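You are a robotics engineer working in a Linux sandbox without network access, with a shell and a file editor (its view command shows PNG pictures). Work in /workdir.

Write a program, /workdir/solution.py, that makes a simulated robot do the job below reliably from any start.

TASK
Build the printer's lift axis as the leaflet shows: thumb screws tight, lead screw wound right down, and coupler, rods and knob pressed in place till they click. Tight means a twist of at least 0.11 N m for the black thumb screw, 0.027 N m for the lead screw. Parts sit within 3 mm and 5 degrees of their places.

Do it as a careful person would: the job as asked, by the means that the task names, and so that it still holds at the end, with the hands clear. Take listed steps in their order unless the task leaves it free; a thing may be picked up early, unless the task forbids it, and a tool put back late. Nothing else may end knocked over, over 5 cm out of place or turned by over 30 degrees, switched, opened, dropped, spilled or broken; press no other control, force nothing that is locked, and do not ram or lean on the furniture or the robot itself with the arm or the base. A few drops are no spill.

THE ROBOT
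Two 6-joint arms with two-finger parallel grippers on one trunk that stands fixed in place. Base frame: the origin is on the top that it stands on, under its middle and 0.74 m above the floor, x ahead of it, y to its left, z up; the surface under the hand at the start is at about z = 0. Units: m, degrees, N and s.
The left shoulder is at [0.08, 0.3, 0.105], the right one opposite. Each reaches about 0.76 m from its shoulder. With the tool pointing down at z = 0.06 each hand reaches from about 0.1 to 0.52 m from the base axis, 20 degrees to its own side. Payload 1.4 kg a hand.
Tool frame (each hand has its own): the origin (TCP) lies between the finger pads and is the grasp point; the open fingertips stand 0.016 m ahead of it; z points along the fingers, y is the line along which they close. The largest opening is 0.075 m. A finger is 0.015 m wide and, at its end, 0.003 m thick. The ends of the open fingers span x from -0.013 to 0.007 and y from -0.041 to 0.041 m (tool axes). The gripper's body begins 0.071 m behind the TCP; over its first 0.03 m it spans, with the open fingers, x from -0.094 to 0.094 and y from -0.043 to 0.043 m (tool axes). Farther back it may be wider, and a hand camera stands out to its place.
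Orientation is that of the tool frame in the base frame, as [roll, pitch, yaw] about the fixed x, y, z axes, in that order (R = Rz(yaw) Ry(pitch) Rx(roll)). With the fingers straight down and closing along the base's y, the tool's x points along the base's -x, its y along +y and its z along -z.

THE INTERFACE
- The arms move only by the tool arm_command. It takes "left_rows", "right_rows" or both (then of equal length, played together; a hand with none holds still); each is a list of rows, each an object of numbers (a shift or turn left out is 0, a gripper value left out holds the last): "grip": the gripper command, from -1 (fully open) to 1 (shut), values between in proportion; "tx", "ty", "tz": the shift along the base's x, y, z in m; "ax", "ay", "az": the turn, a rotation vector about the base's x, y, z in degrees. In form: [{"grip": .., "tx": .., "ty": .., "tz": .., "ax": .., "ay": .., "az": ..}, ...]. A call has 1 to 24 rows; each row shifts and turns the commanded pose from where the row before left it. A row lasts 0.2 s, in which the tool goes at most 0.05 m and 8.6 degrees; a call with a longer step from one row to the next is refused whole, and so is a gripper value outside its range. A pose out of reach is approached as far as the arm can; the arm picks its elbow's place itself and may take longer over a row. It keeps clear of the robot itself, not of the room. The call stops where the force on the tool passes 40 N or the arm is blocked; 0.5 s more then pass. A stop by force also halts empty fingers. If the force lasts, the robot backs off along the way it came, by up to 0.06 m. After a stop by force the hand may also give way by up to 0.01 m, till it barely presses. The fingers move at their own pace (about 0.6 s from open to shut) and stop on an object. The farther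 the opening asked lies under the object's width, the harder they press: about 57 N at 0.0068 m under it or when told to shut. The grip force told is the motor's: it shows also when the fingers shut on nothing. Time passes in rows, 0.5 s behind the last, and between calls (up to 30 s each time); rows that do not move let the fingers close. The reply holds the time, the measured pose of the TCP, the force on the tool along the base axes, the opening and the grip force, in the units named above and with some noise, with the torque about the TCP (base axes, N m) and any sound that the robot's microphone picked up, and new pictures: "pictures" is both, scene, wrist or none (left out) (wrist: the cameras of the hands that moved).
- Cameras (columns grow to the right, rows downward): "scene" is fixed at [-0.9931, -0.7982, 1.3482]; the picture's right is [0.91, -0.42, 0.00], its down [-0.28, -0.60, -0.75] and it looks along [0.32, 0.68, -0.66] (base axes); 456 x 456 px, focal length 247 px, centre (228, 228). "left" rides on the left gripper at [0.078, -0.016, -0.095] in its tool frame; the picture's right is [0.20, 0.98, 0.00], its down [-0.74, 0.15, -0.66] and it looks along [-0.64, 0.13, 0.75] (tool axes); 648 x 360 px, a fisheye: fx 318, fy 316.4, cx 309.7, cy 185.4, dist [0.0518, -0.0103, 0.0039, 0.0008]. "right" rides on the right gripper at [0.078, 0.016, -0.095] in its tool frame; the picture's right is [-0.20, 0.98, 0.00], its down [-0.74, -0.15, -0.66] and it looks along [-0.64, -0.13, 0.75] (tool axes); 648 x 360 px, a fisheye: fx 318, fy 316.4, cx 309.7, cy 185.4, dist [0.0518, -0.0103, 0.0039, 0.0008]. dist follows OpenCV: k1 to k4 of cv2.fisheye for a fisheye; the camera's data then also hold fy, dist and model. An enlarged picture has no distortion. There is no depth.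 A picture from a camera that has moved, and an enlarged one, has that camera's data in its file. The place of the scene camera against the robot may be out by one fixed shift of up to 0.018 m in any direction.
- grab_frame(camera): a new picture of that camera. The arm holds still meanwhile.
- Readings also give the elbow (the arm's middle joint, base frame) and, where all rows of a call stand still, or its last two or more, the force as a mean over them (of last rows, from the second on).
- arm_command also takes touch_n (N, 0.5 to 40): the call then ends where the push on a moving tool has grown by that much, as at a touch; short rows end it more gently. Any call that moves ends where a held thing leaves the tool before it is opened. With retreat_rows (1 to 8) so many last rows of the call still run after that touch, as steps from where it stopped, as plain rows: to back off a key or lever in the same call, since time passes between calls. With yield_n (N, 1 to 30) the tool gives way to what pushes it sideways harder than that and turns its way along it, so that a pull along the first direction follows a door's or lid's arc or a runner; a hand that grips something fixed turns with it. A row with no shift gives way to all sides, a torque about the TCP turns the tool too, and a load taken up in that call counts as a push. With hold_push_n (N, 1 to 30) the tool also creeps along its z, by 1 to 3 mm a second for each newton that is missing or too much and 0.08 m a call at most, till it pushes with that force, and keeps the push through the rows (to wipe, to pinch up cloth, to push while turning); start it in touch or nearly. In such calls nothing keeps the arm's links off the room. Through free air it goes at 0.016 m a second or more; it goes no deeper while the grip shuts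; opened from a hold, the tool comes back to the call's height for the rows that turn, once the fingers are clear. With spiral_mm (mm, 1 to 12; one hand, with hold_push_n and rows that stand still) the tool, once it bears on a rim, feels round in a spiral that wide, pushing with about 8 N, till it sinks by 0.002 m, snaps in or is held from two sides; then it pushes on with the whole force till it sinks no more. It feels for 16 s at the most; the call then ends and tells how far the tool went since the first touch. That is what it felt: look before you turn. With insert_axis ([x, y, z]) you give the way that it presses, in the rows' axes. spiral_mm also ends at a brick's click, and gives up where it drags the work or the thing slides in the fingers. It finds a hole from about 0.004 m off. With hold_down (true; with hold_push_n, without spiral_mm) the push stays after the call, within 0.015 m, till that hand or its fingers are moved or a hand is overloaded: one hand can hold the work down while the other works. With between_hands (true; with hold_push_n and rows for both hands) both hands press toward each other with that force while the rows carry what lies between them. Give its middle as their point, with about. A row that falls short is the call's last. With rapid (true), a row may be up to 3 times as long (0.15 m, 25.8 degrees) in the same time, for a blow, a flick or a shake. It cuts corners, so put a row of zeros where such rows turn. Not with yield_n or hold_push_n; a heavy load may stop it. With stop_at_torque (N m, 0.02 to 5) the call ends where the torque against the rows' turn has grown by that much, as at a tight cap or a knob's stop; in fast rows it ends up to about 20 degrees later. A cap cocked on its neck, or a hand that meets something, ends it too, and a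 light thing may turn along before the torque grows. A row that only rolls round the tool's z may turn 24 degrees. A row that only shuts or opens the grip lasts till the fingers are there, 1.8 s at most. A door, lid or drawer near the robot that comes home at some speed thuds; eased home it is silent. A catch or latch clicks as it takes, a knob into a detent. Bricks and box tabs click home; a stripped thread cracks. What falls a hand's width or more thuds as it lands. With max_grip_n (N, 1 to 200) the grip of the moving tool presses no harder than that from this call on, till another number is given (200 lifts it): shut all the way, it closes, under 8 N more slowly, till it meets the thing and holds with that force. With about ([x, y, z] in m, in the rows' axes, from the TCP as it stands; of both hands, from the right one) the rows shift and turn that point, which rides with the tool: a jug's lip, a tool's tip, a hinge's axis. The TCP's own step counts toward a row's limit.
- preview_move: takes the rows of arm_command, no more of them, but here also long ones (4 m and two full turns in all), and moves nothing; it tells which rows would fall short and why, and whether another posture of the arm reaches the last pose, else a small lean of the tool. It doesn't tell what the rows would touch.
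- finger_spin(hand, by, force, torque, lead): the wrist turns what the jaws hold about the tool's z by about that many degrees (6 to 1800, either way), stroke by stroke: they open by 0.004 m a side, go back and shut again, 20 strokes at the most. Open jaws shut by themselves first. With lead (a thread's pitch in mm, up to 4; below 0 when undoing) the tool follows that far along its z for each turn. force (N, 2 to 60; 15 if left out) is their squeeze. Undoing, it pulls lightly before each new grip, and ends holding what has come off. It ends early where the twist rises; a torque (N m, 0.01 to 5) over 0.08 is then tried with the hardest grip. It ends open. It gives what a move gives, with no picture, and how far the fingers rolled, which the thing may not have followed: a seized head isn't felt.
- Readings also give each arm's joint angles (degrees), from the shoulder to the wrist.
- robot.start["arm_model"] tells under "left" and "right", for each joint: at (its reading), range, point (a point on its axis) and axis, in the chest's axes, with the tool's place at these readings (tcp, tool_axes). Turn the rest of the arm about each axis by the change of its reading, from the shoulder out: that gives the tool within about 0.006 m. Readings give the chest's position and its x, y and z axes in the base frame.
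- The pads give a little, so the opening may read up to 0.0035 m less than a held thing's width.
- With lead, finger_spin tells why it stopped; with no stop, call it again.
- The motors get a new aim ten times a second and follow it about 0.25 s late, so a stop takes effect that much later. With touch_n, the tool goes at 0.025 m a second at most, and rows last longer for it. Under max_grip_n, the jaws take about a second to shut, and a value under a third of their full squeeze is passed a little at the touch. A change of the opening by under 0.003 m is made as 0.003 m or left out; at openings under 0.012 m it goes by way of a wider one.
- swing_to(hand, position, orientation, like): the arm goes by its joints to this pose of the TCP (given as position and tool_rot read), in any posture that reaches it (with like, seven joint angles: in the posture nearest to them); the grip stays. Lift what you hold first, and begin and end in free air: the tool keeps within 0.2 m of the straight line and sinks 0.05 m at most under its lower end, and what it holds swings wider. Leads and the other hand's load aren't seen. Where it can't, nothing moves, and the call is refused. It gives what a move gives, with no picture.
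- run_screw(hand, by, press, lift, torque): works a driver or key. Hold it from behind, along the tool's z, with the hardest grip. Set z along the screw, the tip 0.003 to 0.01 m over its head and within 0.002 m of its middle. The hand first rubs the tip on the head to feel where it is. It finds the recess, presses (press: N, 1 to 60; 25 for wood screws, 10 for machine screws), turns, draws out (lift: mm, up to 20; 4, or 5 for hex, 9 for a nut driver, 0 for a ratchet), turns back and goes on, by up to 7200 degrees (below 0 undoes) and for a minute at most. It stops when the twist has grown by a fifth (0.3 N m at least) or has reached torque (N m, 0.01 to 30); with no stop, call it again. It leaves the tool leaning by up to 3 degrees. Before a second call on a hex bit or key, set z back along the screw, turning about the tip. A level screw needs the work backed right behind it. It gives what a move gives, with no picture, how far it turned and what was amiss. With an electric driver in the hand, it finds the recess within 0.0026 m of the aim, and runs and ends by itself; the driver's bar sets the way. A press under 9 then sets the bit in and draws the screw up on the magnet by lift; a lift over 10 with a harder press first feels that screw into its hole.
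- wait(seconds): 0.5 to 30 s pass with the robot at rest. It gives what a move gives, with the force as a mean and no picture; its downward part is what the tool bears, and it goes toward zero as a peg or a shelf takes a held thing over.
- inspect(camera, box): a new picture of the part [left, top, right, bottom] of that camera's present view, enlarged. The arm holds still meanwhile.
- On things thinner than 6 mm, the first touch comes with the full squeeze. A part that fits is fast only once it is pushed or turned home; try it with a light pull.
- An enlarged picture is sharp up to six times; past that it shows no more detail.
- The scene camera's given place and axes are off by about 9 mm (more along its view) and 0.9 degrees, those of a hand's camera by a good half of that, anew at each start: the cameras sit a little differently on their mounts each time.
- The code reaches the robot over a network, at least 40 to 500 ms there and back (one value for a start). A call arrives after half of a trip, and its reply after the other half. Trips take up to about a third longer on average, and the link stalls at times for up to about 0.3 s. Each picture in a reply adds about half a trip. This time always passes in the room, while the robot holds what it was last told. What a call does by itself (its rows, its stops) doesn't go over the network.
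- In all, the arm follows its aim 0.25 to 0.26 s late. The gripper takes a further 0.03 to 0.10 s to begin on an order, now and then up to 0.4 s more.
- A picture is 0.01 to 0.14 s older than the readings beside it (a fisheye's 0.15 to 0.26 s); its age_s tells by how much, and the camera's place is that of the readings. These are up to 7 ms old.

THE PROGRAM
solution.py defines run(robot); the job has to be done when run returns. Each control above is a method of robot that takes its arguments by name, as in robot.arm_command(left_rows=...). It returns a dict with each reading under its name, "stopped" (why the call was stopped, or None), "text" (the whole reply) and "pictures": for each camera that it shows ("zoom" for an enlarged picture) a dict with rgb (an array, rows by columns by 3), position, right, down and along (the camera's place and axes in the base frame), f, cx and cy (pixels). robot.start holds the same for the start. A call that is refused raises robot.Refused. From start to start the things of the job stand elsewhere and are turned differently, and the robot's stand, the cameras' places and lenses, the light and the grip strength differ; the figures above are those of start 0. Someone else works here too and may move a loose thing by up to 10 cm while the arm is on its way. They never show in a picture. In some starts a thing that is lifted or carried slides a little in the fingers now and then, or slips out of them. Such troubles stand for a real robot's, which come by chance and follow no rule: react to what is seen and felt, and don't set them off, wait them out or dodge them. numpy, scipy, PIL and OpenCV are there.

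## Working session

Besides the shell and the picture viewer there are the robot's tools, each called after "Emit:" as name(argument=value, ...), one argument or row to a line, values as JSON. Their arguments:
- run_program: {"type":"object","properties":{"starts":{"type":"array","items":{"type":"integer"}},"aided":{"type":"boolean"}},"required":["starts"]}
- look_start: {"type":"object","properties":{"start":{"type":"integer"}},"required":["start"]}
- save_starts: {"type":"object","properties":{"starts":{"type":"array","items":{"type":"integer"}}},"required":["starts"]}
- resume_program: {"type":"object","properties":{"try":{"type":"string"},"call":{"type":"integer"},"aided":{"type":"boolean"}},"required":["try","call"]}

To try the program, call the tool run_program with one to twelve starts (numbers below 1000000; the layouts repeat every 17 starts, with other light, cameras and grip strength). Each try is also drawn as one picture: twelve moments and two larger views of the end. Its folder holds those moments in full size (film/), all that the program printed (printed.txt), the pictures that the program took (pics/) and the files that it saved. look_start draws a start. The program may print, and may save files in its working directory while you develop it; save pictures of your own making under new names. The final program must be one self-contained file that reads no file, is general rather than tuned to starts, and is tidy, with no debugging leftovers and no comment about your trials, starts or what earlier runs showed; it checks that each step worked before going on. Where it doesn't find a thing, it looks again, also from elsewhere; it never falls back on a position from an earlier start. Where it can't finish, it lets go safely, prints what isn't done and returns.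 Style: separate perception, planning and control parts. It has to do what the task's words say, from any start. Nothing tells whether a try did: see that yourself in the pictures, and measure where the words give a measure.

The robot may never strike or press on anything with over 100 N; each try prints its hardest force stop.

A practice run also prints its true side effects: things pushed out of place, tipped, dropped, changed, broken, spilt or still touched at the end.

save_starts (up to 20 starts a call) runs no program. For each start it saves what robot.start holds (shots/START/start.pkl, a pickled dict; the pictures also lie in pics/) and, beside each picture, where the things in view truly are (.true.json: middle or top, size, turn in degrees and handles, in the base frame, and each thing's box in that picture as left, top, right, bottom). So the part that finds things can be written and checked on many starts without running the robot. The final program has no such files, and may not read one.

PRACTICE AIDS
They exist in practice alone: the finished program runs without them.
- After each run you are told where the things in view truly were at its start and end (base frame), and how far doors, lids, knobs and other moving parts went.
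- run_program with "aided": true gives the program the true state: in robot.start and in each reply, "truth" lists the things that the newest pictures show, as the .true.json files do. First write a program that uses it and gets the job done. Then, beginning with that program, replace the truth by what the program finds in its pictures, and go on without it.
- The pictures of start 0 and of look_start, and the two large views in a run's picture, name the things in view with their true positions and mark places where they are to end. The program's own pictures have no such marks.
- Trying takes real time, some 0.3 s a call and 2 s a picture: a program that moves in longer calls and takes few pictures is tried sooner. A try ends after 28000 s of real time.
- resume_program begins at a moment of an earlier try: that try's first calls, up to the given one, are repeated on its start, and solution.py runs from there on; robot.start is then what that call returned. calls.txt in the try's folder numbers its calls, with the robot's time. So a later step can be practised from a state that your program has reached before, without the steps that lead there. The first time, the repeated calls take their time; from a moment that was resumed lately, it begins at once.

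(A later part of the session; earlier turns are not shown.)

```bash
cd /workdir && cat dev/src/g_tgrasp*
```

```text
class Hold:
    """A way to pinch a part: its width there, the heights and sideways places of the pinch (best first),
    how much wider the fingers open to take it and the way they leave it by, in the tool's axes; all in mm.

    The pads may be skewed against the part's axis (by 90 degrees they pinch it endwise) and turned about it,
    and those on a round part that lies may slant against the level."""

    TILTS = np.array([0, 10, 20, 26, 32, 38, 44, 50, 55, 60, 70, 80, 90, 105, 120, 135, 150, 165])

    def __init__(self, width, heights, places=(0,), spare=13, way_out=(0, 0, -45), skews=(0,), turns=(0,), slants=(0,)):
        self.width, self.heights, self.places = width * MM, np.array(heights) * MM, np.array(places) * MM
        self.spare, self.way_out, self.slants = spare * MM, np.array(way_out) * MM, slants
        options = list(itertools.product(enumerate(self.heights), self.places, skews, turns,
                                         np.union1d(self.TILTS, -self.TILTS), np.array([0, 2, 3.5, 5]) * MM))
        self.tools = np.array([shift(place, 0, height) @ turn(Z, turned) @ turn(X, skew_) @ turn(Y, -tilt) @ DOWN
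                               @ shift(*-PINCH - depth * Z) for (_, height), place, skew_, turned, tilt, depth in options])
        self.costs = np.array([0.25 * rank + 40 * abs(place) + abs(skew_ - skews[0]) / 60 + 300 * depth
                               for (rank, _), place, skew_, *_, depth in options])
        self.shallow = np.array([depth > 0 for *_, depth in options])

    def narrow(self):
        return Hold(self.width / MM, self.heights / MM, self.places / MM, 6, self.way_out / MM, slants=SLANTS)

    def backed(self, poses, share=1.0):
        return poses @ shift(*share * self.way_out)

    def grasps(self, name, pose=np.eye(4)):
        """Tool poses in a part's frame that come at it from above, and their costs; a fallen part may be pinched less deep."""
        steep = ((pose @ spins_of(name, pose))[:, 2, :3] @ self.tools[:, :3, 2].T).min(0) < -np.cos(np.radians(48))
        chosen = steep & (~self.shallow | (lean_of(pose) > 45))
        return self.tools[chosen], self.costs[chosen]


SIDEWAYS, SLANTS = (-30, 0, -10), (0, 14, -14, 26, -26)
HOLDS = {
    'foot': Hold(54, (21,), (36, -36, 42, -42)),
    'motor': Hold(42, (30, 32.5)),
    'strap': Hold(34, (8.6, 9.4), (0, 18, -18)),
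    'screw': Hold(17, (27,)),
    'coupler': Hold(19, (15, 18)),
    'rod': Hold(10, (108, 116, 100, 125, 135), way_out=SIDEWAYS),
    'sleeve': Hold(20, (48, 54, 40, 30, 20, 12)),
    'carriage': Hold(34, (9.2, 10), (0, 22, -22, 40, -40)),
    'bushing': Hold(21, (20.5,)),
    'lead screw': Hold(8, (85, 95, 105, 75, 65), way_out=SIDEWAYS),
    'top block': Hold(34, (9.5, 11), (0, 22, -22)),
    'knob': Hold(26, (9.5, 11)),
}
SHANK_HOLD = Hold(4.8, (8, 5), (0, 2, -2), 11, skews=(0, 18, -18), slants=SLANTS)
SHAFT_HOLD = Hold(5, (53,), spare=15, turns=range(0, 90, 10))
WEIGHTS = {'foot': 2.0, 'motor': 2.7, 'rod': 1.0, 'carriage': 0.5, 'lead screw': 0.5, 'top block': 0.5}
SPARE_TO_LEAVE, HOVER = 0.008, 0.016


def hold_of(name):
    return HOLDS[kind_of(name)]


def holds_for(name, pose):
    """The usual hold of a part, then those for one that lies close to something."""
    length = bounds(shape_of(name))[1][2] / MM
    holds = [hold_of(name), hold_of(name).narrow()]
    if 75 < lean_of(pose) < 105 and length < 62:
        holds.append(Hold(length, (length / 2,), spare=9, skews=(90,)))
        holds += [SHANK_HOLD] * (kind_of(name) == 'screw')
    return holds + [SHAFT_HOLD] * (name == 'motor' and lean_of(pose) < 20)


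def squared(grasp):
    """A skewed grasp as it is once the closing pads have turned the part square to them."""
    skew_, pinch = np.degrees(np.arcsin(np.clip(grasp[2, 1], -1, 1))), shift(*apply(grasp, PINCH))
    return pinch @ turn(np.cross(Z, grasp[:3, 1]), skew_) @ inverse(pinch) @ grasp if 1 < abs(skew_) < 45 else grasp


def spins_of(name, pose, slants=(0,)):
    """The turns about its axis under which a part at this pose looks the same and can be pinched level or at these slants."""
    count, firsts = symmetry_of(name) or 24, [0.0]
    if is_lying(pose):
        count, firsts = 2, firsts if symmetry_of(name) else heading(pose[2, :2]) + np.array(slants)
    return np.array([turn(Z, first + 360 * k / count) for first in firsts for k in range(count)])


class Seat:
    """Where a part is to go and how it gets there; heights are in mm above that place.

    At each entry the part meets something narrow, at its rest it stops by its own weight, and it may
    be let go by as much as its fall above that. The guides are the parts that it is fitted to."""

    def __init__(self, pose, entries=(), guides=(), rest=0, fall=0, push=0, thread=None, parent='foot'):
        self.pose, self.parent, self.guides, self.push, self.thread = pose, parent, guides, push, thread
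        self.entries, self.rest, self.fall = np.array(entries) * MM, rest * MM, fall * MM
        self.top = max(self.entries, default=0.0)

    def falls(self):
        return [fall for fall in np.array([0, 5, 10, 16, 24, 34, 46]) * MM if fall <= self.fall]


class Thread:
    """A thread's pitch in mm, how it is held and squeezed (N) for winding, and the twist (N m) that it is given.

    The fingers follow the sinking screw over its last so many mm."""

    def __init__(self, pitch, hold, squeeze, twist, follow=0):
        self.pitch, self.hold, self.squeeze, self.twist, self.follow = pitch * MM, hold, squeeze, twist, follow * MM


class Move:
    """A planned way to take a part: by which hand, under which spin of the part, and where it will be left."""

    def __init__(self, cost, hand, hold, grasp, spin, seat):
        self.cost, self.hand, self.hold, self.grasp, self.spin, self.seat = cost, hand, hold, grasp, spin, seat


def cheapest(moves):
    return min((move for move in moves if move and move.cost < np.inf), key=lambda move: move.cost, default=None)


def station_costs(full, bare, hold, poses, rises, push):
    """For tool poses at which a part is taken or left: how poor each is; inf where it can't be done.

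    The open hand must be able to back off, the hand with the part to stand so much higher, and the
    motors to aim far enough for the push."""
    stops = [(full, hold.backed(poses, share)) for share in (0, 0.33, 1)]
    stops += [(bare, moved(poses, rise * Z)) for rise in rises]
    cost = (np.degrees(np.arccos(np.clip(-poses[:, 2, 2], -1, 1))) / 32) ** 2
    alive = np.flatnonzero(np.all([full.slack(full.belief.solve(full.hand, stop)) > 1.5 for _, stop in stops], 0))
    if push and len(alive):
        q = full.belief.solve(full.hand, poses[alive])
        ahead = yielding(full.hand, q, push)
        cost[alive] += 0.4 * np.maximum(0, 2 - full.slack(q + ahead)) + (push / strongest_push(full.hand, q)) ** 2
    for space, stop in stops:
        q, gap = space.postures(stop[alive], 1.5)
        good = gap >= 0.0008
        alive, q, gap = alive[good], q[good], gap[good]
        cost[alive] += 0.6 * np.exp(-gap / 0.003) + 0.5 * np.exp(-space.slack(q) / 4) + 0.1 * (q[:, 4] / 40) ** 2 + space.ill_luck(q)
    result = np.full(len(poses), np.inf)
    result[alive] = cost[alive]
    return result


class Planner:
    """Chooses hands, grasps, viewpoints and spots on the table."""

    def __init__(self, link, belief):
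        self.link, self.belief, self.clutter = link, belief, list(UNSEEN)

    def parts(self, without=None):
        return [block for name in self.belief.parts() if name != without for block in blocks_of(name, self.belief.pose(name))]

    def blocks(self, without=None):
        return self.clutter + self.parts(without)

    def body(self, hand, postures=()):
        q = np.vstack([self.belief.true_joints(hand), *postures])
        return body_balls(self.belief, hand, q, self.link.opening(hand))

    def space(self, hand, others_postures=(), opening=None):
        """The room as it is now, and with the other arm also at these postures."""
        held, cargo = self.belief.held_by(hand), None
        if held:
            cargo = part_balls(held)
            cargo[:, :3] = apply(self.belief.local[held], cargo[:, :3])
        return Space(self.belief, hand, self.blocks(held), opening or self.link.opening(hand), cargo,
                     self.body(OTHER[hand], others_postures))

    def stations(self, hand, name, pose, hold, grasps, rises, spare, push=0):
        """For each grasp: the cost of taking or leaving a part at a pose, and the best spin for it."""
        spins, blocks, opening = spins_of(name, pose, hold.slants), self.blocks(name), hold.width + spare
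        full = Space(self.belief, hand, blocks + blocks_of(name, pose), opening)
        poses = (pose @ spins @ grasps[:, None]).reshape(-1, 4, 4)
        cost = station_costs(full, Space(self.belief, hand, blocks, opening), hold, poses, rises, push).reshape(-1, len(spins))
        return cost.min(1), spins[cost.argmin(1)]

    def lift_for(self, name):
        """How far a part is raised to be free of what it stands in."""
        if self.belief.parent[name] == 'foot':
            return SEATS[name].top + HOVER - self.misfit(name)[0][2]
        return 0.032 if name in RACKED else 0.02

    def misfit(self, name):
        """How far a part on the foot lies from its seat, and by what angle it is turned from it."""
        T = inverse(SEATS[name].pose) @ self.belief.local[name]
        turned = wrap(yaw_of(T), 360 / symmetry_of(name)) if symmetry_of(name) else 0.0
        return apply(T, middle_of(name)) - middle_of(name), float(np.hypot(lean_of(T), turned))

    def taking(self, hand, name, pose, hold, grasps):
        return self.stations(hand, name, pose, hold, grasps, [self.lift_for(name)], hold.spare)

    def leaving(self, hand, name, seat, hold, grasps):
        """For each grasp: the cost of bringing a part to its seat, its spin there and the height it is let go at."""
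        cost, spins = np.full(len(grasps), np.inf), np.tile(np.eye(4), (len(grasps), 1, 1))
        heights = np.zeros(len(grasps))
        for fall in seat.falls():
            open_ = np.flatnonzero(cost > 90 * fall + 1)
            if len(open_):
                height = (0.0 if seat.push else seat.rest) + fall
                rises = np.linspace(0, seat.top + HOVER - height, 2 + int(seat.top / 0.04))[1:]
                pose = moved(self.belief.pose(seat.parent) @ seat.pose, height * Z)
                new, spin = self.stations(hand, name, pose, hold, grasps[open_], rises, SPARE_TO_LEAVE, seat.push / 2)
                better = new + 90 * fall < cost[open_]
                chosen = open_[better]
                cost[chosen], spins[chosen], heights[chosen] = new[better] + 90 * fall, spin[better], height
        return cost, spins, heights

    def jostling(self, name, before, after):
        """How deep a part that turns from one pose to another would swing into its neighbours."""
        balls = part_balls(name)
        then, now = gaps(np.array([apply(pose, balls[:, :3]) for pose in (before, after)]), balls[:, 3], self.blocks(name))
        return max(0.0, (np.minimum(then, 0.002) - now).max())

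    def takes(self, name, pose, hold):
        """The ways to take a part from a pose: for each hand that can, the best grasps with their spins and costs."""
        (grasps, costs), found = hold.grasps(name, pose), []
        for hand in HANDS if len(grasps) else ():
            take, spins = self.taking(hand, name, pose, hold, grasps)
            for i in np.flatnonzero(np.isfinite(take) & (np.abs(grasps[:, 2, 1]) > 0.1)):
                take[i] += 1500 * self.jostling(name, pose, pose @ spins[i] @ grasps[i] @ inverse(squared(grasps[i])))
            best = np.argsort(costs + take)[:min(160, np.isfinite(take).sum())]
            if len(best):
                found.append((hand, hold, grasps[best], spins[best], (costs + take)[best]))
        return found

    def direct(self, name, takes, seat):
        """The best of some ways to take a part by which it comes to a seat in one hand, or None."""
        moves = []
        for hand, hold, grasps, spins, costs in takes:
            total = costs + self.leaving(hand, name, seat, hold, np.array([squared(grasp) for grasp in grasps]))[0]
            moves.append(Move(total.min(), hand, hold, grasps[total.argmin()], spins[total.argmin()], seat))
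        return cheapest(moves)

    def pressing(self, name, seat):
        """The best way to pinch a part that rests on its seat, so as to push it home; or None."""
        hold, moves = hold_of(name), []
        grasps, costs = hold.grasps(name)
        for hand in HANDS:
            cost, spins = self.stations(hand, name, self.belief.pose(name), hold, grasps, [], SPARE_TO_LEAVE, 2 * seat.push)
            best = (cost + costs).argmin()
            moves.append(Move(cost[best] + costs[best], hand, hold, grasps[best], spins[best], seat))
        return cheapest(moves)

    def free_spots(self, name):
        """A few spots on the table with room for a part, near it and in good reach."""
        grid = np.array(list(itertools.product(np.arange(0.1, 0.46, 0.015), np.arange(-0.48, 0.48, 0.015), [0.008])))
        room = np.min([block.distance(grid) for block in self.blocks(name) + TRUNK], 0)
        spare = room - reach_of(name)
        wishes = [self.belief.pose(name)[:2, 3], (0.28, 0.0), (0.38, 0.0), (0.32, 0.2), (0.32, -0.2), (0.2, 0.1), (0.2, -0.1)]
        cost = cdist(wishes, grid[:, :2]) + 4 * np.maximum(0, 0.035 - spare) + (spare < 0.008)
        return grid[np.unique(cost.argmin(1)), :2]

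    def rests(self, name):
        """Steady poses for a part on free spots of the table."""
        rests = [rest for rest in resting_poses(name)
                 if lean_of(rest) < 120 and abs(rest[2, 1]) < 0.5 and heart_of(name)[2] * rest[2, 2] < 2 * hold_of(name).width]
        if name in ('carriage', 'top block') and lean_of(self.belief.pose(name)) > 70:
            rests.append(laid_down(name, turn(Y, 90)))
        return [on_table(*spot, yaw) @ rest for spot, rest in itertools.product(self.free_spots(name), rests)
                for yaw in yaws_of(name, rest, 45 if is_lying(rest) else 30)]

    def relay(self, name, takes):
        """The best move to a spot on the table from which a part can be brought on to its seat, or None."""
        moves = []
        for via in self.rests(name) if takes else ():
            first = self.direct(name, takes, Seat(via, parent='base'))
            if first and 0.5 * first.cost + 2 < min([np.inf] + [move.cost for move in moves]):
                onward = self.direct(name, self.takes(name, via, hold_of(name)), SEATS[name])
                first.cost = 0.5 * first.cost + 2 + (onward.cost if onward else 20 + lean_of(via) / 20)
                moves.append(first)
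        return cheapest(moves)

    def refuge(self, hand, name, hold):
        """The best place to set a held part down: on the table or in its hole of the stand."""
        seats = [Seat(pose, parent='base', fall=16) for pose in self.rests(name)]
        if name in RACKED and 'stand' in self.belief.local:
            seats.append(Seat(RACKED[name], [(top_of('stand')[2] - RACKED[name][2, 3]) / MM], fall=5, parent='stand'))
        costs = [self.leaving(hand, name, seat, hold, inverse(self.belief.local[name])[None])[0][0] for seat in seats]
        return seats[int(np.argmin(costs))]

    def strain(self, foot):
        """The cost of the hardest part to fit with the foot at a pose; round parts can be fitted from any side."""
        before, worst = self.belief.snapshot(), 0.0
        self.belief.local['foot'] = foot
        for name, seat in SEATS.items():
            if symmetry_of(name) and worst < np.inf:
                grasps, costs = hold_of(name).grasps(name)
                worst = max(worst, min((costs + self.leaving(hand, name, seat, hold_of(name), grasps)[0]).min() for hand in HANDS))
            self.belief.put(name, 'foot', seat.pose, spread(1, 1))
        self.belief.go_back(before)
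        return worst

    def foot_site(self):
        """A pose a little way off at which the foot serves better than where it stands, or None."""
        foot, balls = self.belief.pose('foot'), part_balls('foot')
        best = (min(self.strain(foot), 99) - 1.5, None)
        ways = [(0, 0)] + [0.03 * np.array([np.cos(a), np.sin(a)]) for a in np.radians(np.arange(0, 360, 60))]
        for way, angle in itertools.product(ways, (0, 22, -22)) if best[0] > 4 else ():
            site = moved(foot, np.r_[way, 0.0]) @ turn(Z, angle)
            if gaps(apply(site, balls[:, :3] * [1, 1, 0]) + 0.01 * Z, 0.0, self.blocks('foot') + TRUNK).min() > 0.0095:
                best = min(best, (self.strain(site) + 10 * norm(way) + abs(angle) / 100, site), key=lambda option: option[0])
        return best[1]

    def transfer(self, name):
        """The next move that brings a part toward its seat, or None. Clutter mapped right at the part may be the part itself."""
        pose = self.belief.pose(name)
        for radius in (0.0, 0.016, 0.024, 0.034):
            if radius:
                self.clutter[0].carve(apply(pose, heart_of(name)), radius)
            for hold in holds_for(name, pose):
                takes = self.takes(name, pose, hold)
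                move = self.direct(name, takes, SEATS[name]) if hold.width == hold_of(name).width else None
                if move is None or move.cost > 9:
                    move = cheapest([move, self.relay(name, takes)])
                if move:
                    return move
        return None

    def handier(self, name):
        """The next move for a part, which first changes names with its twin if that is easier to take."""
        move, twin = self.transfer(name), name.replace('1', '2')
        if twin != name and self.belief.parent[name] == self.belief.parent.get(twin) == 'base' and (not move or move.cost > 6):
            self.belief.swap(name, twin)
            other = self.transfer(name)
            if other and (not move or other.cost < move.cost - 1):
                return other
            self.belief.swap(name, twin)
        return move

    def clearing(self, name):
        """A loose part that lies close to another and a move that sets it aside, or None."""
        heart = apply(self.belief.pose(name), heart_of(name))[None]
        loose = [other for other in SEATS if other != name and self.belief.parent.get(other) == 'base']
        away = {other: min(block.distance(heart)[0] for block in blocks_of(other, self.belief.pose(other))) for other in loose}
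        for other in sorted(loose, key=away.get):
            pose = self.belief.pose(other)
            for hold in holds_for(other, pose) if away[other] < reach_of(name) + 0.02 else ():
                move = self.relay(other, self.takes(other, pose, hold))
                if move:
                    return other, move
        return None

    def lookouts(self, hand, target, distances, elevations, others_postures=(), berth=0.022, tried=(), along=None):
        """Postures from which a hand's camera sees a point, best along some line, and how poor each is."""
        space, mount = self.space(hand, others_postures), self.belief.local[camera_of(hand)]
        for rolls, asides in (((-22, 0, 22), (0,)), ((-50, 0, 50), (-32, 32))):
            poses = viewing_poses(mount, target, distances, elevations, rolls, asides)
            q, gap = space.postures(poses, 3)
            if (gap > berth).sum() > 8:
                break
        q, eye = q[gap > berth], (poses[gap > berth] @ mount)[:, :3, 3]
        distance = np.linalg.norm(eye - target, axis=1)
        sight = target + unit(eye - target)[:, None] * np.array([12, 18, 25, 33, 42, 52, 64, 78, 94, 112, 135])[:, None] * MM
        hidden = (gaps(sight, 0.002, space.blocks) < 0).any(1)
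        shaded = (cdist(sight[:, 3:].reshape(-1, 3), space.other[0]) < space.other[1] + 0.012).any(1).reshape(-1, 8).any(1)
        cost = 2.0 * hidden + 3.0 * shaded + 6 * distance + space.ill_luck(q)
        cost += np.linalg.norm((q - self.belief.true_joints(hand)) * JOINT_SWEEP, axis=1)
        if along is not None:
            aligned = np.abs(unit(eye - target) @ along)
            q, eye, cost = q[aligned > 0.33], eye[aligned > 0.33], (cost + 5 * (1 - aligned))[aligned > 0.33]
        for place in tried:
            cost += 3 * np.exp(-(np.linalg.norm(unit(eye - target) - unit(place - target), axis=1) / 0.5) ** 2)
        return q, cost

    def strokes(self, name, seat):
        """The hand, grasp and tool headings that wind a screw farthest in one stroke, and the heading to come by; or None."""
        hold, best = seat.thread.hold, (0.0, None)
        axis = frame(origin=(self.belief.pose(seat.parent) @ seat.pose)[:3, 3])
        grasps, costs = hold.grasps(name)
        angles = np.arange(0, -360, -10.0)
        poses = axis @ np.array([turn(Z, angle) for angle in angles]) @ grasps[:, None]
        raised = moved(poses, seat.thread.follow * Z)
        for hand in HANDS:
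            space = Space(self.belief, hand, self.blocks(name), hold.width + hold.spare)
            q, gap = space.postures(poses, 4)
            free = (gap > 0.0012) & (space.postures(raised, 4)[1] > 0.0012)
            doors = np.all([space.postures(hold.backed(raised, share), 2)[1] > 0.0012 for share in (0.33, 0.67, 1)], 0)
            onward = free & np.roll(free, -1, 1) & (np.abs(np.roll(q, -1, 1) - q).max(2) < 25)
            for grasp, cost, row, door, postures in zip(grasps, costs, onward, doors, q):
                lengths = [np.r_[np.roll(row, -first), False].argmin() for first in range(len(row))]
                first = int(np.argmax(lengths))
                steps = np.arange(lengths[first] + 1)
                ways_in = steps[np.roll(door, -first)[steps]]
                cost += 5 * space.ill_luck(np.roll(postures, -first, 0)[steps]).max()
                merit = lengths[first] / (1 + 0.1 * cost + (180 - lean_of(grasp)) / 100)
                if lengths[first] > 2 and len(ways_in) and merit > best[0]:
                    headings = angles[first] - 10 * steps
                    best = (merit, (hand, grasp, headings, headings[ways_in[len(ways_in) // 3]]))
        return best[1]
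```

```bash
cd /workdir && cat dev/src/i_skills*
```

```text
# Joint angles of the left arm, high above everything, from which its camera sees its side of the table.
SURVEY_POSTURES = np.array([[-24, -14, 93, 79, 15, -52], [-52, -26, 101, 77, 27, -58], [-28, 4, 68, 67, 28, -107],
                            [10, -30, 96, 77, 11, -71], [45, -35, 113, 75, 43, -101], [65, -5, 99, 71, 37, -105],
                            [52, -1, 77, 83, -11, 103], [10, -36, 96, 82, -32, 105]], float)
UNSEEN = [Block(shift(0.3, 0, 0.09), (1, 1, 0.09)), Block(shift(0.68, 0, 0.14), (0.3, 1, 0.135))]


def pecks_for(name):
    """Small changes of a part's pose by which it is tried at a narrow place, in their order."""
    near, far = ([shift(radius * np.cos(a), radius * np.sin(a)) for a in np.radians([0, 180, 90, 270]) + radius / MM]
                 for radius in (1.3 * MM, 2.4 * MM))
    turns = [turn(Z, angle) for angle in (1.6, -1.6, 3, -3) if symmetry_of(name)]
    return [np.eye(4)] * 2 + turns[:2] + near + turns[2:] + far


def mirrored(hand, q):
    return q * [SIDE[hand], 1, 1, 1, SIDE[hand], SIDE[hand]]


class Hands:
    """What the two arms can do with the parts."""

    def __init__(self, link, belief, eyes, planner):
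        self.link, self.belief, self.eyes, self.planner = link, belief, eyes, planner
        self.arms, self.hold = {hand: Arm(link, belief, hand) for hand in HANDS}, {}

    # ---- Getting about

    def travel(self, hand, q, berth=0.018):
        arm = self.arms[hand]
        space = self.planner.space(hand)
        for share in (1.0, 0.55, 0.25):
            route = space.route(arm.joints(), q, share * berth)
            if route is not None:
                for posture in route:
                    arm.follow([posture], min(0.6 if self.belief.held_by(hand) else 1.0, 2 * share), rest=int(np.array_equal(posture, q)))
                return
        self.belief.unlucky[hand].append(q)
        raise NoWay(f'the {hand} arm finds no free way')

    def rise(self, hand):
        """Lifts a hand from where it stands at the start, clear of what may be between its fingers."""
        arm = self.arms[hand]
        start = arm.pose()
        x, y = start[:2, 3]
        for place, tilt, pace in (((x, y, 0.14), 3, 0.5), ((x - 0.01, y, 0.23), 23, 1), ((min(x, 0.26), y, 0.23), 23, 1)):
            arm.glide(shift(*place) @ turn(Y, -tilt) @ frame(start[:3, :3]), pace=pace, rest=0)

    def assume(self, hand, posture):
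        """Goes high above the table to a posture that is given for the left arm."""
        offsets = self.belief.errors[hand][0]
        q = np.clip(mirrored(hand, posture), LOWEST + offsets + 3, HIGHEST + offsets - 3)
        if np.abs(q - self.arms[hand].joints()).max() > 6:
            self.travel(hand, q, 0.025)

    def park(self, hand):
        self.assume(hand, PARKED)

    def approach(self, hand, poses):
        """Goes to the first of these tool poses, with the other arm out of the way of them all."""
        q = self.belief.solve(hand, np.array(poses))
        if np.isnan(q).any():
            raise Setback('a pose is out of reach')
        mine, other = self.planner.body(hand, q), self.planner.body(OTHER[hand])
        if (cdist(mine[0], other[0]) - mine[1][:, None] - other[1]).min() < 0.04:
            self.park(OTHER[hand])
        try:
            self.travel(hand, q[0])
        except NoWay:
            self.park(OTHER[hand])
            self.travel(hand, q[0])

    def take_post(self, hand, postures, costs):
        """Goes to the best of some postures that can be reached; tells whether there was one."""
        for best in np.argsort(costs)[:4]:
            if self.planner.space(hand).route(self.arms[hand].joints(), postures[best]) is not None:
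                self.travel(hand, postures[best])
                return True
        return False

    def watch(self, hand, target, others_postures, along=None):
        """Points a hand's camera at a spot, clear of where the other arm will work; tells whether it could."""
        self.open_wide(hand)
        for way in (along, None) if along is not None else (None,):
            if self.take_post(hand, *self.planner.lookouts(hand, target, (0.22, 0.28, 0.35, 0.43), (20, 32, 45, 58), others_postures, along=way)):
                self.open_wide(hand)
                return True
        return False

    # ---- Taking and leaving

    def open_to(self, hand, opening):
        if abs(self.arms[hand].opening() - opening) > 0.0025:
            self.arms[hand].grip(opening, 200)

    def open_wide(self, hand):
        """Gets empty fingers out of their camera's view, if there is room."""
        if self.planner.space(hand, opening=FULL_OPENING).clearance(self.arms[hand].joints())[0] > 0.008:
            self.open_to(hand, FULL_OPENING)

    def take(self, name, move):
        arm, lift = self.arms[move.hand], self.planner.lift_for(name)
        self.grasp(name, move)
        arm.carry(WEIGHTS.get(kind_of(name), 0.2))
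        arm.glide(moved(arm.pose(), lift * Z), pace=0.4)

    def grasp(self, name, move):
        hand, arm, hold, spin = move.hand, self.arms[move.hand], move.hold, move.spin
        for _ in range(4):
            self.belief.reframe(name, spin)
            planned, doubts = self.belief.pose(name) @ move.grasp, resting_doubts(name, self.belief.pose(name))
            self.approach(hand, [hold.backed(planned), planned])
            self.open_to(hand, hold.width + hold.spare)
            seen = self.eyes.track([hand], name, doubts)
            if seen is False:
                raise Missing(name)
            goal = self.belief.pose(name) @ move.grasp
            if norm(goal[:3, 3] - planned[:3, 3]) < 0.008 and angle_between(goal[:3, 1], planned[:3, 1]) < 10:
                break
            (cost,), (spin,) = self.planner.taking(hand, name, self.belief.pose(name), hold, move.grasp[None])
            if cost == np.inf:
                raise Setback(f'the {name} has moved')
        else:
            raise Setback(f'the {name} does not lie still')
        arm.glide(hold.backed(goal, 0.35), PINCH)
        if self.eyes.track([hand], name, doubts[:2] if is_lying(self.belief.pose(name)) or not seen else doubts[:1]) is False:
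            arm.glide(hold.backed(goal), PINCH)
            raise Missing(name)
        self.close_on(hand, name, hold, move.grasp)

    def close_on(self, hand, name, hold, grasp):
        arm, goal = self.arms[hand], self.belief.pose(name) @ grasp
        arm.glide(goal, PINCH, pace=0.3)
        arm.settle(goal, PINCH, 0.0007)
        arm.grip(0.0, 200)
        TRACE('gripped', name=name, w=arm.opening(), miss=(arm.miss(goal, PINCH) * 1e3).round(1))
        self.hold[hand] = hold
        if not self.holds(hand):
            self.open_to(hand, hold.width + hold.spare)
            arm.glide(hold.backed(goal), PINCH)
            raise Missing(name)
        self.belief.hang(name, hand)
        self.belief.reframe(name, grasp @ inverse(squared(grasp)))
        grasp = squared(grasp)
        self.belief.loosen(name, carried(grasp, spread([0.5, 2, 0.3], [2, 1, 2], PINCH)))
        self.belief.constrain(hand, name, inverse(grasp), np.linalg.inv(carried(grasp, spread([99, 0.25, 99], [0.3, 99, 0.3], PINCH))))

    def holds(self, hand):
        width = self.hold[hand].width
        return -min(0.0045, 0.6 * width) < self.arms[hand].opening() - width < 0.0012

    def let_go(self, hand, name, parent):
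        arm = self.arms[hand]
        arm.grip(self.hold[hand].width + SPARE_TO_LEAVE, 200)
        self.belief.hang(name, parent)
        arm.carry(0.0)
        arm.glide(self.hold[hand].backed(arm.pose()))

    def dropped(self, hand):
        """The part that has slipped out of a hand, if any."""
        name = self.belief.held_by(hand)
        if name:
            self.link.call('wait', seconds=1.0)
            if self.arms[hand].opening() < 0.5 * self.hold[hand].width:
                self.belief.hang(name, 'base')
                self.arms[hand].carry(0.0)
                return name
        return None


class NoWay(Setback):
    """An arm is hemmed in."""


class BadGrasp(Setback):
    """A part has to be set down and taken anew."""


class Missing(Setback):
    """A part is not where it was thought to be."""

    def __init__(self, name):
        super().__init__(f'the {name} is not where it was')
        self.name = name


def resting_doubts(name, pose):
    """By how much a part at rest may have shifted and turned about the vertical: a little, more, and more yet if it can roll."""
    if symmetry_of(name) or is_lying(pose):
        turns = np.array([0.02, 0.02, 1.0])
    else:
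        turns = np.array([0.5, 0.5, 0.02]) if kind_of(name) in ('rod', 'lead screw', 'screw') else np.full(3, 0.02)
    level = inverse(pose) @ frame(origin=apply(pose, heart_of(name)))
    doubts = [carried(level, spread([size, size, 0.05], turns * size)) for size in (1.0, 6.0)]
    if is_lying(pose) and not symmetry_of(name):
        doubts.append(carried(level @ turn(Z, heading(pose[:3, 2])), spread([6, 18, 0.05], turns * 14)))
    return doubts


class Fitting:
    """Brings one held part onto its seat, watched by both cameras."""

    def __init__(self, hands, hand, name, seat, in_place=False):
        self.hands, self.belief, self.eyes, self.link = hands, hands.belief, hands.eyes, hands.link
        self.hand, self.arm, self.name, self.seat = hand, hands.arms[hand], name, seat
        self.grasp, self.offset, self.cameras = inverse(self.belief.local[name]), np.eye(4), [hand]
        self.clicks = self.link.clicks
        if in_place:
            yaw = yaw_of(inverse(seat.pose) @ self.belief.relative(seat.parent, name)[0])
            self.goal, self.lowest = seat.pose @ turn(Z, yaw - (wrap(yaw, 360 / symmetry_of(name)) if symmetry_of(name) else 0)), 0.0
            return
        cost, spins, heights = hands.planner.leaving(hand, name, seat, hands.hold[hand], self.grasp[None])
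        if not np.isfinite(cost[0]):
            raise BadGrasp(f'the {name} cannot reach its place in this grasp')
        self.goal, self.lowest = seat.pose @ spins[0], heights[0]

    def place(self, height=0.0):
        """The pose that the part is to have at some height over its seat, shifted as its guides are there."""
        pose, strays = moved(self.belief.pose(self.seat.parent) @ self.goal, height * Z), []
        for guide in self.seat.guides:
            level = np.clip(self.goal[2, 3] + height - SEATS[guide].pose[2, 3], 0, top_of(guide)[2])
            strays.append(apply(self.belief.pose(guide) - self.belief.pose('foot') @ SEATS[guide].pose, level * Z))
        return moved(pose, np.mean(strays, 0) * [1, 1, 0]) if strays else pose

    def tool(self, height):
        return self.place(height) @ self.offset @ inverse(self.belief.local[self.name])

    def tip(self):
        return self.belief.local[self.name][:3, 3]

    def height(self):
        return self.belief.pose(self.name)[2, 3] - self.place()[2, 3]

    def go(self, height, pace=0.4, **options):
        reply = self.arm.glide(self.tool(height), self.tip(), pace, **options)
        if not self.hands.holds(self.hand):
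            raise Setback(f'the {self.name} is not in the fingers as it was')
        return reply

    def arrive(self):
        stations = [self.tool(height) for height in (self.seat.top + HOVER, self.lowest)]
        stations.append(self.hands.hold[self.hand].backed(stations[-1]))
        target = self.place()[:3, 3] + (self.seat.top + 0.006) * Z
        along = stations[0][:3, 1] if is_long(self.name) else None
        postures = self.belief.solve(self.hand, np.array(stations))
        if self.seat.parent != 'base' and self.hands.watch(OTHER[self.hand], target, postures, along):
            self.cameras.append(OTHER[self.hand])
        self.hands.approach(self.hand, stations)

    def look(self):
        parent = self.seat.parent
        if parent != 'base' and self.eyes.track(self.cameras[::-1], parent, resting_doubts(parent, np.eye(4))) is False:
            raise Missing(parent)
        for guide in self.seat.guides:
            self.eyes.track(self.cameras, guide, [spread([0.2, 0.2, 0.05], [0.1, 0.1, 0.3 * bool(symmetry_of(guide))])])
        slides = [carried(self.grasp, spread(np.array([1, 0.2, 1]) * size, np.array([0.2, 2, 0.2]) * size, PINCH)) for size in (0.7, 4)]
        self.eyes.track(self.cameras[::-1] if is_long(self.name) else self.cameras, self.name, slides)

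    def enter(self, entry):
        """Feels the part past a narrow place."""
        depth = min(0.006, entry - self.lowest + 0.003)
        for attempt, offset in enumerate(pecks_for(self.name)):
            if attempt:
                self.go(entry + 0.005)
            if attempt < 2 and entry == self.seat.top or attempt == 1:
                self.look()
            self.offset = offset
            self.go(entry + 0.004)
            miss = self.arm.settle(self.tool(entry + 0.002), self.tip())
            if miss > 0.005:
                break
            self.go(entry - depth, 0.12, push=0.0)
            TRACE('enter', name=self.name, attempt=attempt, miss=miss * 1e3, past=(entry - self.height()) * 1e3, F=self.link.force(self.hand))
            if self.height() < entry - min(0.003, entry - self.lowest - 0.001):
                return
        raise Setback(f'the {self.name} does not go in')

    def lower(self):
        """Brings the part down to where it is let go; where that fails, it is drawn out again."""
        try:
            if not len(self.seat.entries):
                self.look()
                self.go(self.lowest + 0.006)
                self.arm.settle(self.tool(self.lowest + 0.004), self.tip())
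            for entry in self.seat.entries[self.seat.entries > self.lowest]:
                self.enter(entry)
            floor = max(self.lowest, self.seat.rest)
            self.go(floor + 0.002, 0.3, push=0.0)
            self.go(floor - 0.002 * (self.lowest <= self.seat.rest), 0.15, push=0.0)
            TRACE('lowered', name=self.name, height=self.height() * 1e3, floor=floor * 1e3, F=self.link.force(self.hand))
            if self.height() > max(floor, self.seat.rest + self.seat.fall) + 0.006:
                raise Setback(f'the {self.name} sticks above its place')
        except Setback:
            if self.hands.holds(self.hand):
                self.arm.glide(moved(self.arm.pose(), max(0.001, self.seat.top + HOVER - self.height()) * Z), pace=0.3)
            raise

    def stir(self):
        """Moves the part about on its seat by a little, and leaves it in the middle."""
        self.look()
        height = self.height()
        for self.offset in pecks_for(self.name)[1:8] + [np.eye(4)]:
            self.go(height, 0.2, push=0.0, rest=2)

    def clicked(self):
        return self.link.clicks > self.clicks

    def press(self):
        """Pushes harder step by step till the part clicks."""
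        for push in np.arange(4, min(34, strongest_push(self.hand, self.arm.joints())), 3):
            if self.clicked() or self.go(self.height(), 0.25, push=push, rest=2)['stopped']:
                break
            TRACE('press', push=push, height=self.height() * 1e3, F=self.link.force(self.hand), lat=(self.arm.miss(self.tool(0), self.tip())[:2] * 1e3).round(1))
        self.go(self.height(), 0.4, push=0.0)

    def release(self):
        """Lets the part go, and notes where it should now lie."""
        try:
            self.hands.let_go(self.hand, self.name, self.seat.parent)
        finally:
            pose = moved(self.goal, self.seat.rest * (not self.clicked()) * Z)
            doubt = spread([0.7, 0.7, 2], [1, 1, 0.01 + bool(symmetry_of(self.name))])
            self.belief.put(self.name, self.seat.parent, pose, doubt if self.seat.parent != 'base' else 4 * resting_doubts(self.name, pose)[0])


class Winding:
    """Turns a screw home stroke by stroke."""

    def __init__(self, hands, name):
        self.hands, self.belief, self.eyes, self.link = hands, hands.belief, hands.eyes, hands.link
        self.name, self.thread = name, SEATS[name].thread
        plan = hands.planner.strokes(name, SEATS[name])
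        if plan is None:
            raise Setback(f'no hand can turn the {name}')
        self.hand, self.grasp, self.angles, self.door = plan
        self.arm, self.cameras, self.strokes = hands.arms[self.hand], [self.hand], 0
        self.opening = self.thread.hold.width + self.thread.hold.spare
        hands.hold[self.hand] = self.thread.hold

    def __enter__(self):
        stations = [self.thread.hold.backed(self.tool(self.door))] + [self.tool(angle) for angle in self.angles[::3]]
        target = apply(self.tool(self.door), PINCH)
        if self.hands.watch(OTHER[self.hand], target, self.belief.solve(self.hand, np.array(stations))):
            self.cameras.append(OTHER[self.hand])
        self.hands.approach(self.hand, stations)
        self.hands.open_to(self.hand, self.opening)
        self.look()
        self.arm.glide(self.tool(self.door), PINCH)
        return self

    def __exit__(self, *_):
        self.hands.open_to(self.hand, self.opening)
        self.swing(self.door)
        self.arm.glide(self.thread.hold.backed(self.arm.pose()))

    def height(self):
        return self.hands.planner.misfit(self.name)[0][2]

    def tool(self, angle, sunk=0.0):
        above = max(0.0, self.height() - self.thread.follow) + sunk
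        pinch = apply(self.grasp, PINCH)[2] * Z
        return frame(origin=apply(self.belief.pose(self.name), pinch - above * Z) - pinch) @ turn(Z, angle) @ self.grasp

    def angle(self):
        middle = self.angles.mean()
        return middle + wrap(yaw_of(self.arm.pose() @ inverse(self.grasp)) - middle)

    def look(self):
        if self.eyes.track(self.cameras, 'foot', resting_doubts('foot', np.eye(4))) is False:
            raise Missing('foot')
        doubts = [spread([0.05, 0.05, size], 0.01) for size in ((0.01,) if is_long(self.name) else (0.6, 4.0))]
        if self.eyes.track(self.cameras, self.name, doubts) is False:
            raise Missing(self.name)

    def arc(self, end):
        start = self.angle()
        return np.linspace(start, end, 2 + int(abs(end - start) / 10))[1:]

    def swing(self, end):
        self.arm.follow(self.arm.postures([self.tool(angle) for angle in self.arc(end)]))

    def stroke(self, **options):
        """Takes a new grip and turns; gives the angle, the twist at its end, and whether something stopped it."""
        self.swing(self.angles[0])
        self.strokes += 1
        if self.strokes % 3 == 0:
            self.look()
        self.arm.settle(self.tool(self.angles[0]), PINCH, 0.0008, 3)
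        self.arm.grip(0.0, self.thread.squeeze)
        if not self.hands.holds(self.hand):
            raise Missing(self.name)
        start, angles = self.angle(), self.arc(self.angles[-1])
        sinks = np.minimum(self.thread.pitch * (start - angles) / 360, max(0.0, self.height() + 0.001))
        reply = self.arm.follow(self.arm.postures([self.tool(*aim) for aim in zip(angles, sinks)]), 0.9, push=0.5, **options)
        turned, twist = start - self.angle(), self.link.readings[self.hand + '_moment'][2]
        self.belief.reframe(self.name, shift(z=-min(sinks[-1], self.thread.pitch * turned / 360)))
        TRACE('stroke', name=self.name, height=self.height() * 1e3, turned=turned, twist=twist, F=self.link.force(self.hand), miss=(self.arm.miss(self.tool(self.angle()), PINCH) * 1e3).round(1))
        self.arm.glide(self.tool(self.angle() + 2), PINCH, push=0.0, rest=0)
        self.arm.grip(self.opening, 200)
        return turned, twist, reply['stopped']

    def degrees_left(self):
        return 360 * max(0.0, self.height()) / self.thread.pitch

    def till_stopped(self, times):
        """Winds till the twist has ended so many strokes in a row."""
        allowance, stops = 1.5 * self.degrees_left() + 1500, 0
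        while stops < times:
            turned, _, stopped = self.stroke(stop_at_torque=self.thread.twist)
            stops, allowance = stops + 1 if stopped else 0, allowance - max(turned, 60)
            if allowance < 0:
                raise Setback(f'the {self.name} does not come tight')

    def till_slipping(self):
        """Winds all the way down and on till the fingers slip on the screw, which they do at more than its twist."""
        left, twists = self.degrees_left(), []
        while left > 0:
            turned, twist, _ = self.stroke()
            left -= max(turned, 20)
            twists.append(twist)
        free, felt = np.median(twists[:-1]) if len(twists) > 3 else 0.0, 0
        for _ in range(5):
            felt += self.stroke()[1] > free + self.thread.twist
            if felt == 2:
                return
        raise Setback(f'the {self.name} does not come tight')


def seat_at(x, y, z, yaw=0.0):
    return shift(x * MM, y * MM, z * MM) @ turn(Z, yaw)


THUMB_THREAD = Thread(0.8, Hold(17, (28, 29.5), spare=9), squeeze=45, twist=0.15, follow=6)
LEAD_THREAD = Thread(8, Hold(8, (128, 120, 112, 104), spare=14, way_out=SIDEWAYS), squeeze=30, twist=0.04)
SEATS = {
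    'motor': Seat(seat_at(0, 0, 8), [20]),
    'strap': Seat(seat_at(0, 0, 46, 90), [22, 2], ['motor']),
    'screw 1': Seat(seat_at(0, POST_Y, 36.7), [17.5], ['strap'], rest=5.3, fall=5, thread=THUMB_THREAD),
    'screw 2': Seat(seat_at(0, -POST_Y, 36.7), [17.5], ['strap'], rest=5.3, fall=5, thread=THUMB_THREAD),
    'coupler': Seat(seat_at(0, 0, 57.5), [10.5], ['motor'], rest=2, push=16),
    'rod 1': Seat(seat_at(ROD_X, 0, 8), [20], rest=2, push=20),
    'rod 2': Seat(seat_at(-ROD_X, 0, 8), [20], rest=2, push=20),
    'sleeve 1': Seat(seat_at(ROD_X, 0, 28), [150], ['rod 1'], fall=46),
    'sleeve 2': Seat(seat_at(-ROD_X, 0, 28), [150], ['rod 2'], fall=46),
    'carriage': Seat(seat_at(0, 0, 88), [90], ['rod 1', 'rod 2'], fall=46),
    'bushing 1': Seat(seat_at(ROD_X, 0, 89), [89], ['rod 1'], rest=15, fall=10),
    'bushing 2': Seat(seat_at(-ROD_X, 0, 89), [89], ['rod 2'], rest=15, fall=10),
    'lead screw': Seat(seat_at(0, 0, 70.5), [37.5], ['carriage'], rest=32, thread=LEAD_THREAD),
    'top block': Seat(seat_at(0, 0, 166), [39.5, 12], ['rod 1', 'rod 2', 'lead screw'], fall=5),
    'knob': Seat(seat_at(0, 0, 193.5), [12], ['lead screw'], rest=2, push=16),
}
```

```bash
cd /workdir && cat dev/src/h_control* dev/plancheck.py dev/lg dev/why.py
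```

```text
# ======================================================================================
# Control
# ======================================================================================

class Setback(Exception):
    """Something did not go as planned; the step may be tried again."""


class Link:
    """Talks to the robot and keeps its newest readings."""

    def __init__(self, robot, belief):
        self.robot, self.belief = robot, belief
        self.readings, self.clicks = {}, 0
        self.take(robot.start)

    def take(self, reply):
        self.readings.update(reply)
        self.clicks += any(line.startswith('heard') and ('snap' in line or 'click' in line) for line in reply['text'].splitlines())
        for hand in HANDS:
            if hand + '_position' in reply:
                q = solve_joints(hand, self.read_pose(hand))
                coarse = joints_of(hand, reply[hand + '_joint angles'])
                self.belief.note_joints(hand, q if np.abs(q - coarse).max() < 0.5 else coarse)
        return reply

    def call(self, control, **arguments):
        try:
            reply = getattr(self.robot, control)(**arguments)
        except self.robot.Refused as refusal:
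            self.belief.shyness += 0.005 * ('body' in str(refusal))
            raise Setback(f'{control} was refused: {refusal}') from refusal
        TRACE('call', control=control, arguments=arguments, reply=reply)
        return self.take(reply)

    def picture(self, hand, box=None):
        if box is None:
            return self.call('grab_frame', camera=hand)['pictures'][hand]
        return self.call('inspect', camera=hand, box=box)['pictures']['zoom']

    def read_pose(self, hand):
        axes = Rotation.from_euler('xyz', self.readings[hand + '_tool_rot'], degrees=True).as_matrix()
        return frame(axes, self.readings[hand + '_position'])

    def opening(self, hand):
        return self.readings[hand + '_gripper_width']

    def force(self, hand):
        return np.array(self.readings[hand + '_wrist_force'])

    def clock(self):
        return self.readings['clock']


def row_between(A, B):
    shift_, turn_ = B[:3, 3] - A[:3, 3], np.degrees(to_twist(frame(B[:3, :3] @ A[:3, :3].T))[3:])
    return dict(zip(('tx', 'ty', 'tz', 'ax', 'ay', 'az'), map(float, np.r_[shift_, turn_])))


def grip_for(opening):
    return float(np.clip(1 - opening / 0.0378, -1, 1)) if opening < FULL_OPENING - 0.001 else -1.0


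class Arm:
    """Moves one hand to true poses.

    The joints are springs with friction, so each is aimed ahead by its slack and by what the load
    and the wanted push bend it."""

    USUAL_SLACK = np.array([0.2, 0.3, 0.45, 0.38, 0.36, 0.4])
    USUAL_TRAIL = np.array([0.0, 0.17, -0.3, 0.12, -0.1, 0.0])

    def __init__(self, link, belief, hand):
        self.link, self.belief, self.hand = link, belief, hand
        self.aim = belief.reading[hand].copy()
        self.trail, self.slack = self.USUAL_TRAIL.copy(), self.USUAL_SLACK.copy()
        self.weight = self.push = 0.0

    def joints(self):
        return self.belief.true_joints(self.hand)

    def pose(self):
        return self.belief.pose(self.hand)

    def opening(self):
        return self.link.opening(self.hand)

    def carry(self, weight):
        self.weight = self.belief.load[self.hand] = weight

    def send(self, aims, grip=None, rest=0, **options):
        """Plays one row for each aim of the joints; gives the last reply."""
        poses = tool_at(self.hand, np.vstack([self.aim, aims]))
        rows = [row_between(A, B) for A, B in zip(poses, poses[1:])] + [{} for _ in range(rest)]
        if grip is not None:
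            rows[0]['grip'] = grip
        for first in range(0, len(rows), 24):
            reply = self.link.call('arm_command', **{self.hand + '_rows': rows[first:first + 24]}, **options)
            if 'out of reach' in reply['text']:
                self.find_aim()
                return {**reply, 'stopped': 'a pose was out of reach'}
            if reply['stopped']:
                self.lose_aim()
                return reply
        self.aim = aims[-1].copy()
        return reply

    def lose_aim(self):
        self.aim, self.push = self.belief.reading[self.hand].copy(), 0.0
        self.belief.load[self.hand] = self.weight

    def find_aim(self):
        """Sets the motors' aim to where the arm stands."""
        self.lose_aim()
        self.link.call('swing_to', hand=self.hand, position=self.link.readings[self.hand + '_position'],
                       orientation=self.link.readings[self.hand + '_tool_rot'], like=self.link.readings[self.hand + '_joint angles'])

    def follow(self, path, pace=1.0, grip=None, rest=1, push=None, twist=0.0, **options):
        """Goes through true postures from where the arm stands.

        A push (N, downward) is given where the hand touches something, a twist (N m) turns it about the vertical."""
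        path = np.vstack([self.joints(), path])
        start = self.belief.reading[self.hand]
        fine = np.linspace(0, len(path) - 1, max(40, 4 * len(path)))
        path = np.c_[tuple(np.interp(fine, np.arange(len(path)), joint) for joint in path.T)]
        ahead = path[np.minimum(np.arange(len(path)) + 10, len(path) - 1)]
        behind = path[np.maximum(np.arange(len(path)) - (30 if len(fine) == 40 else 10), 0)]
        way = np.where(np.abs(ahead - behind) > 0.025, np.sign(ahead - behind), 0.0)
        pushes = np.interp(np.arange(len(path)), [0, 39], [self.push, push or 0.0])
        self.push = push or 0.0
        self.belief.load[self.hand] = self.weight - self.push
        readings = self.belief.readings_for(self.hand, path, np.where(way == 0, self.belief.play[self.hand], way))
        bend = yielding(self.hand, path, self.weight - pushes)
        bend -= twist * joint_twists(chain(self.hand, path[-1]))[5] / STIFFNESS
        aims = np.clip(readings + self.trail + way * self.slack - bend, LOWEST - [0, 0, 20, 0, 0, 0], HIGHEST)
        reply = self.send(self.paced(aims, pace), grip, rest, **options)
        if push is None:
            if reply['stopped']:
                raise Setback(f'the {self.hand} arm stopped: {reply["stopped"]}')
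            self.learn_friction(way[-1], self.belief.reading[self.hand] - start, readings[-1] - start)
        return reply

    def paced(self, aims, pace):
        """Picks the aims that make rows of even length, with a gentle start and end."""
        aims = np.vstack([np.linspace(self.aim, aims[0], 12), aims[1:]])
        poses = tool_at(self.hand, aims)
        steps = np.linalg.norm(np.diff(poses[:, :3, 3], axis=0), axis=1) / 0.042
        turns = np.linalg.norm(np.diff(poses[:, :3, :3], axis=0), axis=(1, 2)) / np.sqrt(2) / np.radians(7.4)
        rows = np.r_[0, np.cumsum(np.maximum(steps, turns) / pace + 1e-9)]
        count = int(np.ceil(rows[-1]))
        lengths = np.r_[0.6, np.ones(count - 1), 0.4] if rows[-1] > 0.6 else np.ones(1)
        marks = np.cumsum(lengths) / lengths.sum() * rows[-1]
        return np.c_[tuple(np.interp(marks, rows, joint) for joint in aims.T)]

    def learn_friction(self, way, went, asked):
        short = np.clip(asked - went, -0.7, 0.7)
        stuck = np.abs(went) < 0.05
        short = np.where(stuck, way * np.minimum(np.abs(asked), 0.15), short)
        self.trail = np.clip(self.trail + 0.3 * short, self.USUAL_TRAIL - 1.2, self.USUAL_TRAIL + 1.2)
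        self.slack = np.clip(self.slack + 0.05 * way * short, 0.3 * self.USUAL_SLACK, 2 * self.USUAL_SLACK)

    def line(self, goal, point=(0, 0, 0)):
        """Postures that carry a point of the tool straight to where it lies at the goal pose."""
        at = shift(*point)
        A, B = self.pose() @ at, goal @ at
        twist = to_twist(inverse(A) @ B)
        count = 1 + int(max(norm(twist[:3]) / 0.006, np.degrees(norm(twist[3:])) / 3))
        return self.postures([between(A, B, share) @ inverse(at) for share in np.arange(1, count + 1) / count])

    def postures(self, poses):
        path = self.belief.solve(self.hand, np.array(poses))
        beyond = np.maximum(LOWEST - path, path - HIGHEST) + self.belief.errors[self.hand][0] * np.sign(-path)
        if not (beyond < 3).all() or np.abs(np.diff(np.vstack([self.joints(), path]), axis=0)).max() > 40:
            raise Setback('a pose is out of reach')
        return path

    def glide(self, goal, point=(0, 0, 0), pace=0.5, **options):
        return self.follow(self.line(goal, point), pace, **options)

    def miss(self, goal, point):
        return apply(self.pose(), point) - apply(goal, point)

    def settle(self, goal, point=(0, 0, 0), within=0.0005, tries=10):
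        """Corrects the pose till a point of the tool is over its place; gives the sideways miss."""
        for attempt in range(tries):
            miss = self.miss(goal, point)
            TRACE('settle', miss=(miss * 1e3).round(1), dq=(self.joints() - self.belief.solve(self.hand, goal)).round(2))
            if norm(miss * [1, 1, 0.4]) < within * (1 + 0.1 * attempt) and norm(to_twist(inverse(goal) @ self.pose())[3:]) < 0.015:
                break
            self.glide(goal, point, rest=0)
        TRACE('settled', q=self.belief.reading[self.hand], F=self.link.force(self.hand))
        return norm(self.miss(goal, point)[:2])

    def grip(self, opening, force=None):
        limit = {} if force is None else {'max_grip_n': force}
        return self.link.call('arm_command', **{self.hand + '_rows': [{'grip': grip_for(opening)}]}, **limit)
from exp import *
class R: pass
for s in map(int,sys.argv[1:]):
    r=R();r.start=pickle.load(open(f'/workdir/shots/{s}/start.pkl','rb'));x=setup(r);b=x.belief
    truth=layout_truth(s);from_truth(x,truth);out=[]
    for n,seat in SEATS.items():
        if n not in b.local: out.append(n+':ABSENT');b.put(n,'foot',seat.pose,spread(1,1));continue
        t=time.time();m=x.planner.transfer(n)
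        if m:
            c,sp,hh=x.planner.leaving(m.hand,n,m.seat,m.hold,m.grasp[None])
            out.append('%s:%s %.1f t%.0f f%.0f (%.1fs)'%(n[:4]+'*'*(m.seat is not seat),m.hand[0],m.cost,180-lean_of(m.grasp),(hh[0]-seat.rest*(not seat.push))*1e3,time.time()-t))
        else: out.append(n[:4]+':NONE')
        b.put(n,'foot',seat.pose,spread(1,1))
        if seat.thread:
            t=time.time();b.local[n]=moved(seat.pose,seat.rest*Z);w=x.planner.strokes(n,seat);b.local[n]=seat.pose
            out.append('wind %s t%.0f %d (%.1fs)'%(w[0][0],180-lean_of(w[1]),10*(len(w[2])-1),time.time()-t) if w else 'wind NONE')
    print(s,' | '.join(out))
#!/bin/bash
# lg RUN [from-regex] : log without good fits
f=$(ls -d /workdir/runs/$1* | head -1)/log.txt
awk -v r="${2:-.}" '$0~r{p=1} p' $f | grep -vE "^ +[~^]+$|^Traceback|^  File .*(exp|solution).py" | awk '!/fit#/ || /BAD/' | cut -c1-${W:-230}
from exp import *
def why(sp,q):
    """the limiting term of Space.clearance for one posture"""
    centres,radii=arm_balls(sp.belief.links(sp.hand,q[None]),sp.on_tool);c=centres[0];count=len(sp.on_tool);nf=len(sp.fingers)
    nm=lambda i:'finger%d'%i if i<nf else 'hand%d'%(i-nf) if i<count else 'arm%d'%(i-count)
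    moving=np.r_[:count,count+BELOW_ELBOW:len(radii)];o=[((c[moving,2]-radii[moving]).min(),'table')]
    for k,B in enumerate(sp.blocks):
        d=B.distance(c[moving])-radii[moving];o.append((d.min(),'%s-%s'%(nm(moving[d.argmin()]),'clutter' if isinstance(B,Clutter) else 'trunk%d'%TRUNK.index(B) if B in TRUNK else 'B%s'%(B.pose[:3,3]*1e3).round().astype(int).tolist())))
    o.append((wrist_reach(q)-0.055,'wrist'));co=np.r_[:nf:5,nf:count];own=count+np.arange(BELOW_ELBOW)
    a=cdist(c[co],c[own])-radii[co,None]-radii[own];i,j=np.unravel_index(a.argmin(),a.shape);o.append((a.min(),'self %s-%s'%(nm(co[i]),nm(own[j]))))
    return [(round(g*1e3,1),n) for g,n in sorted(o)[:2]]
```

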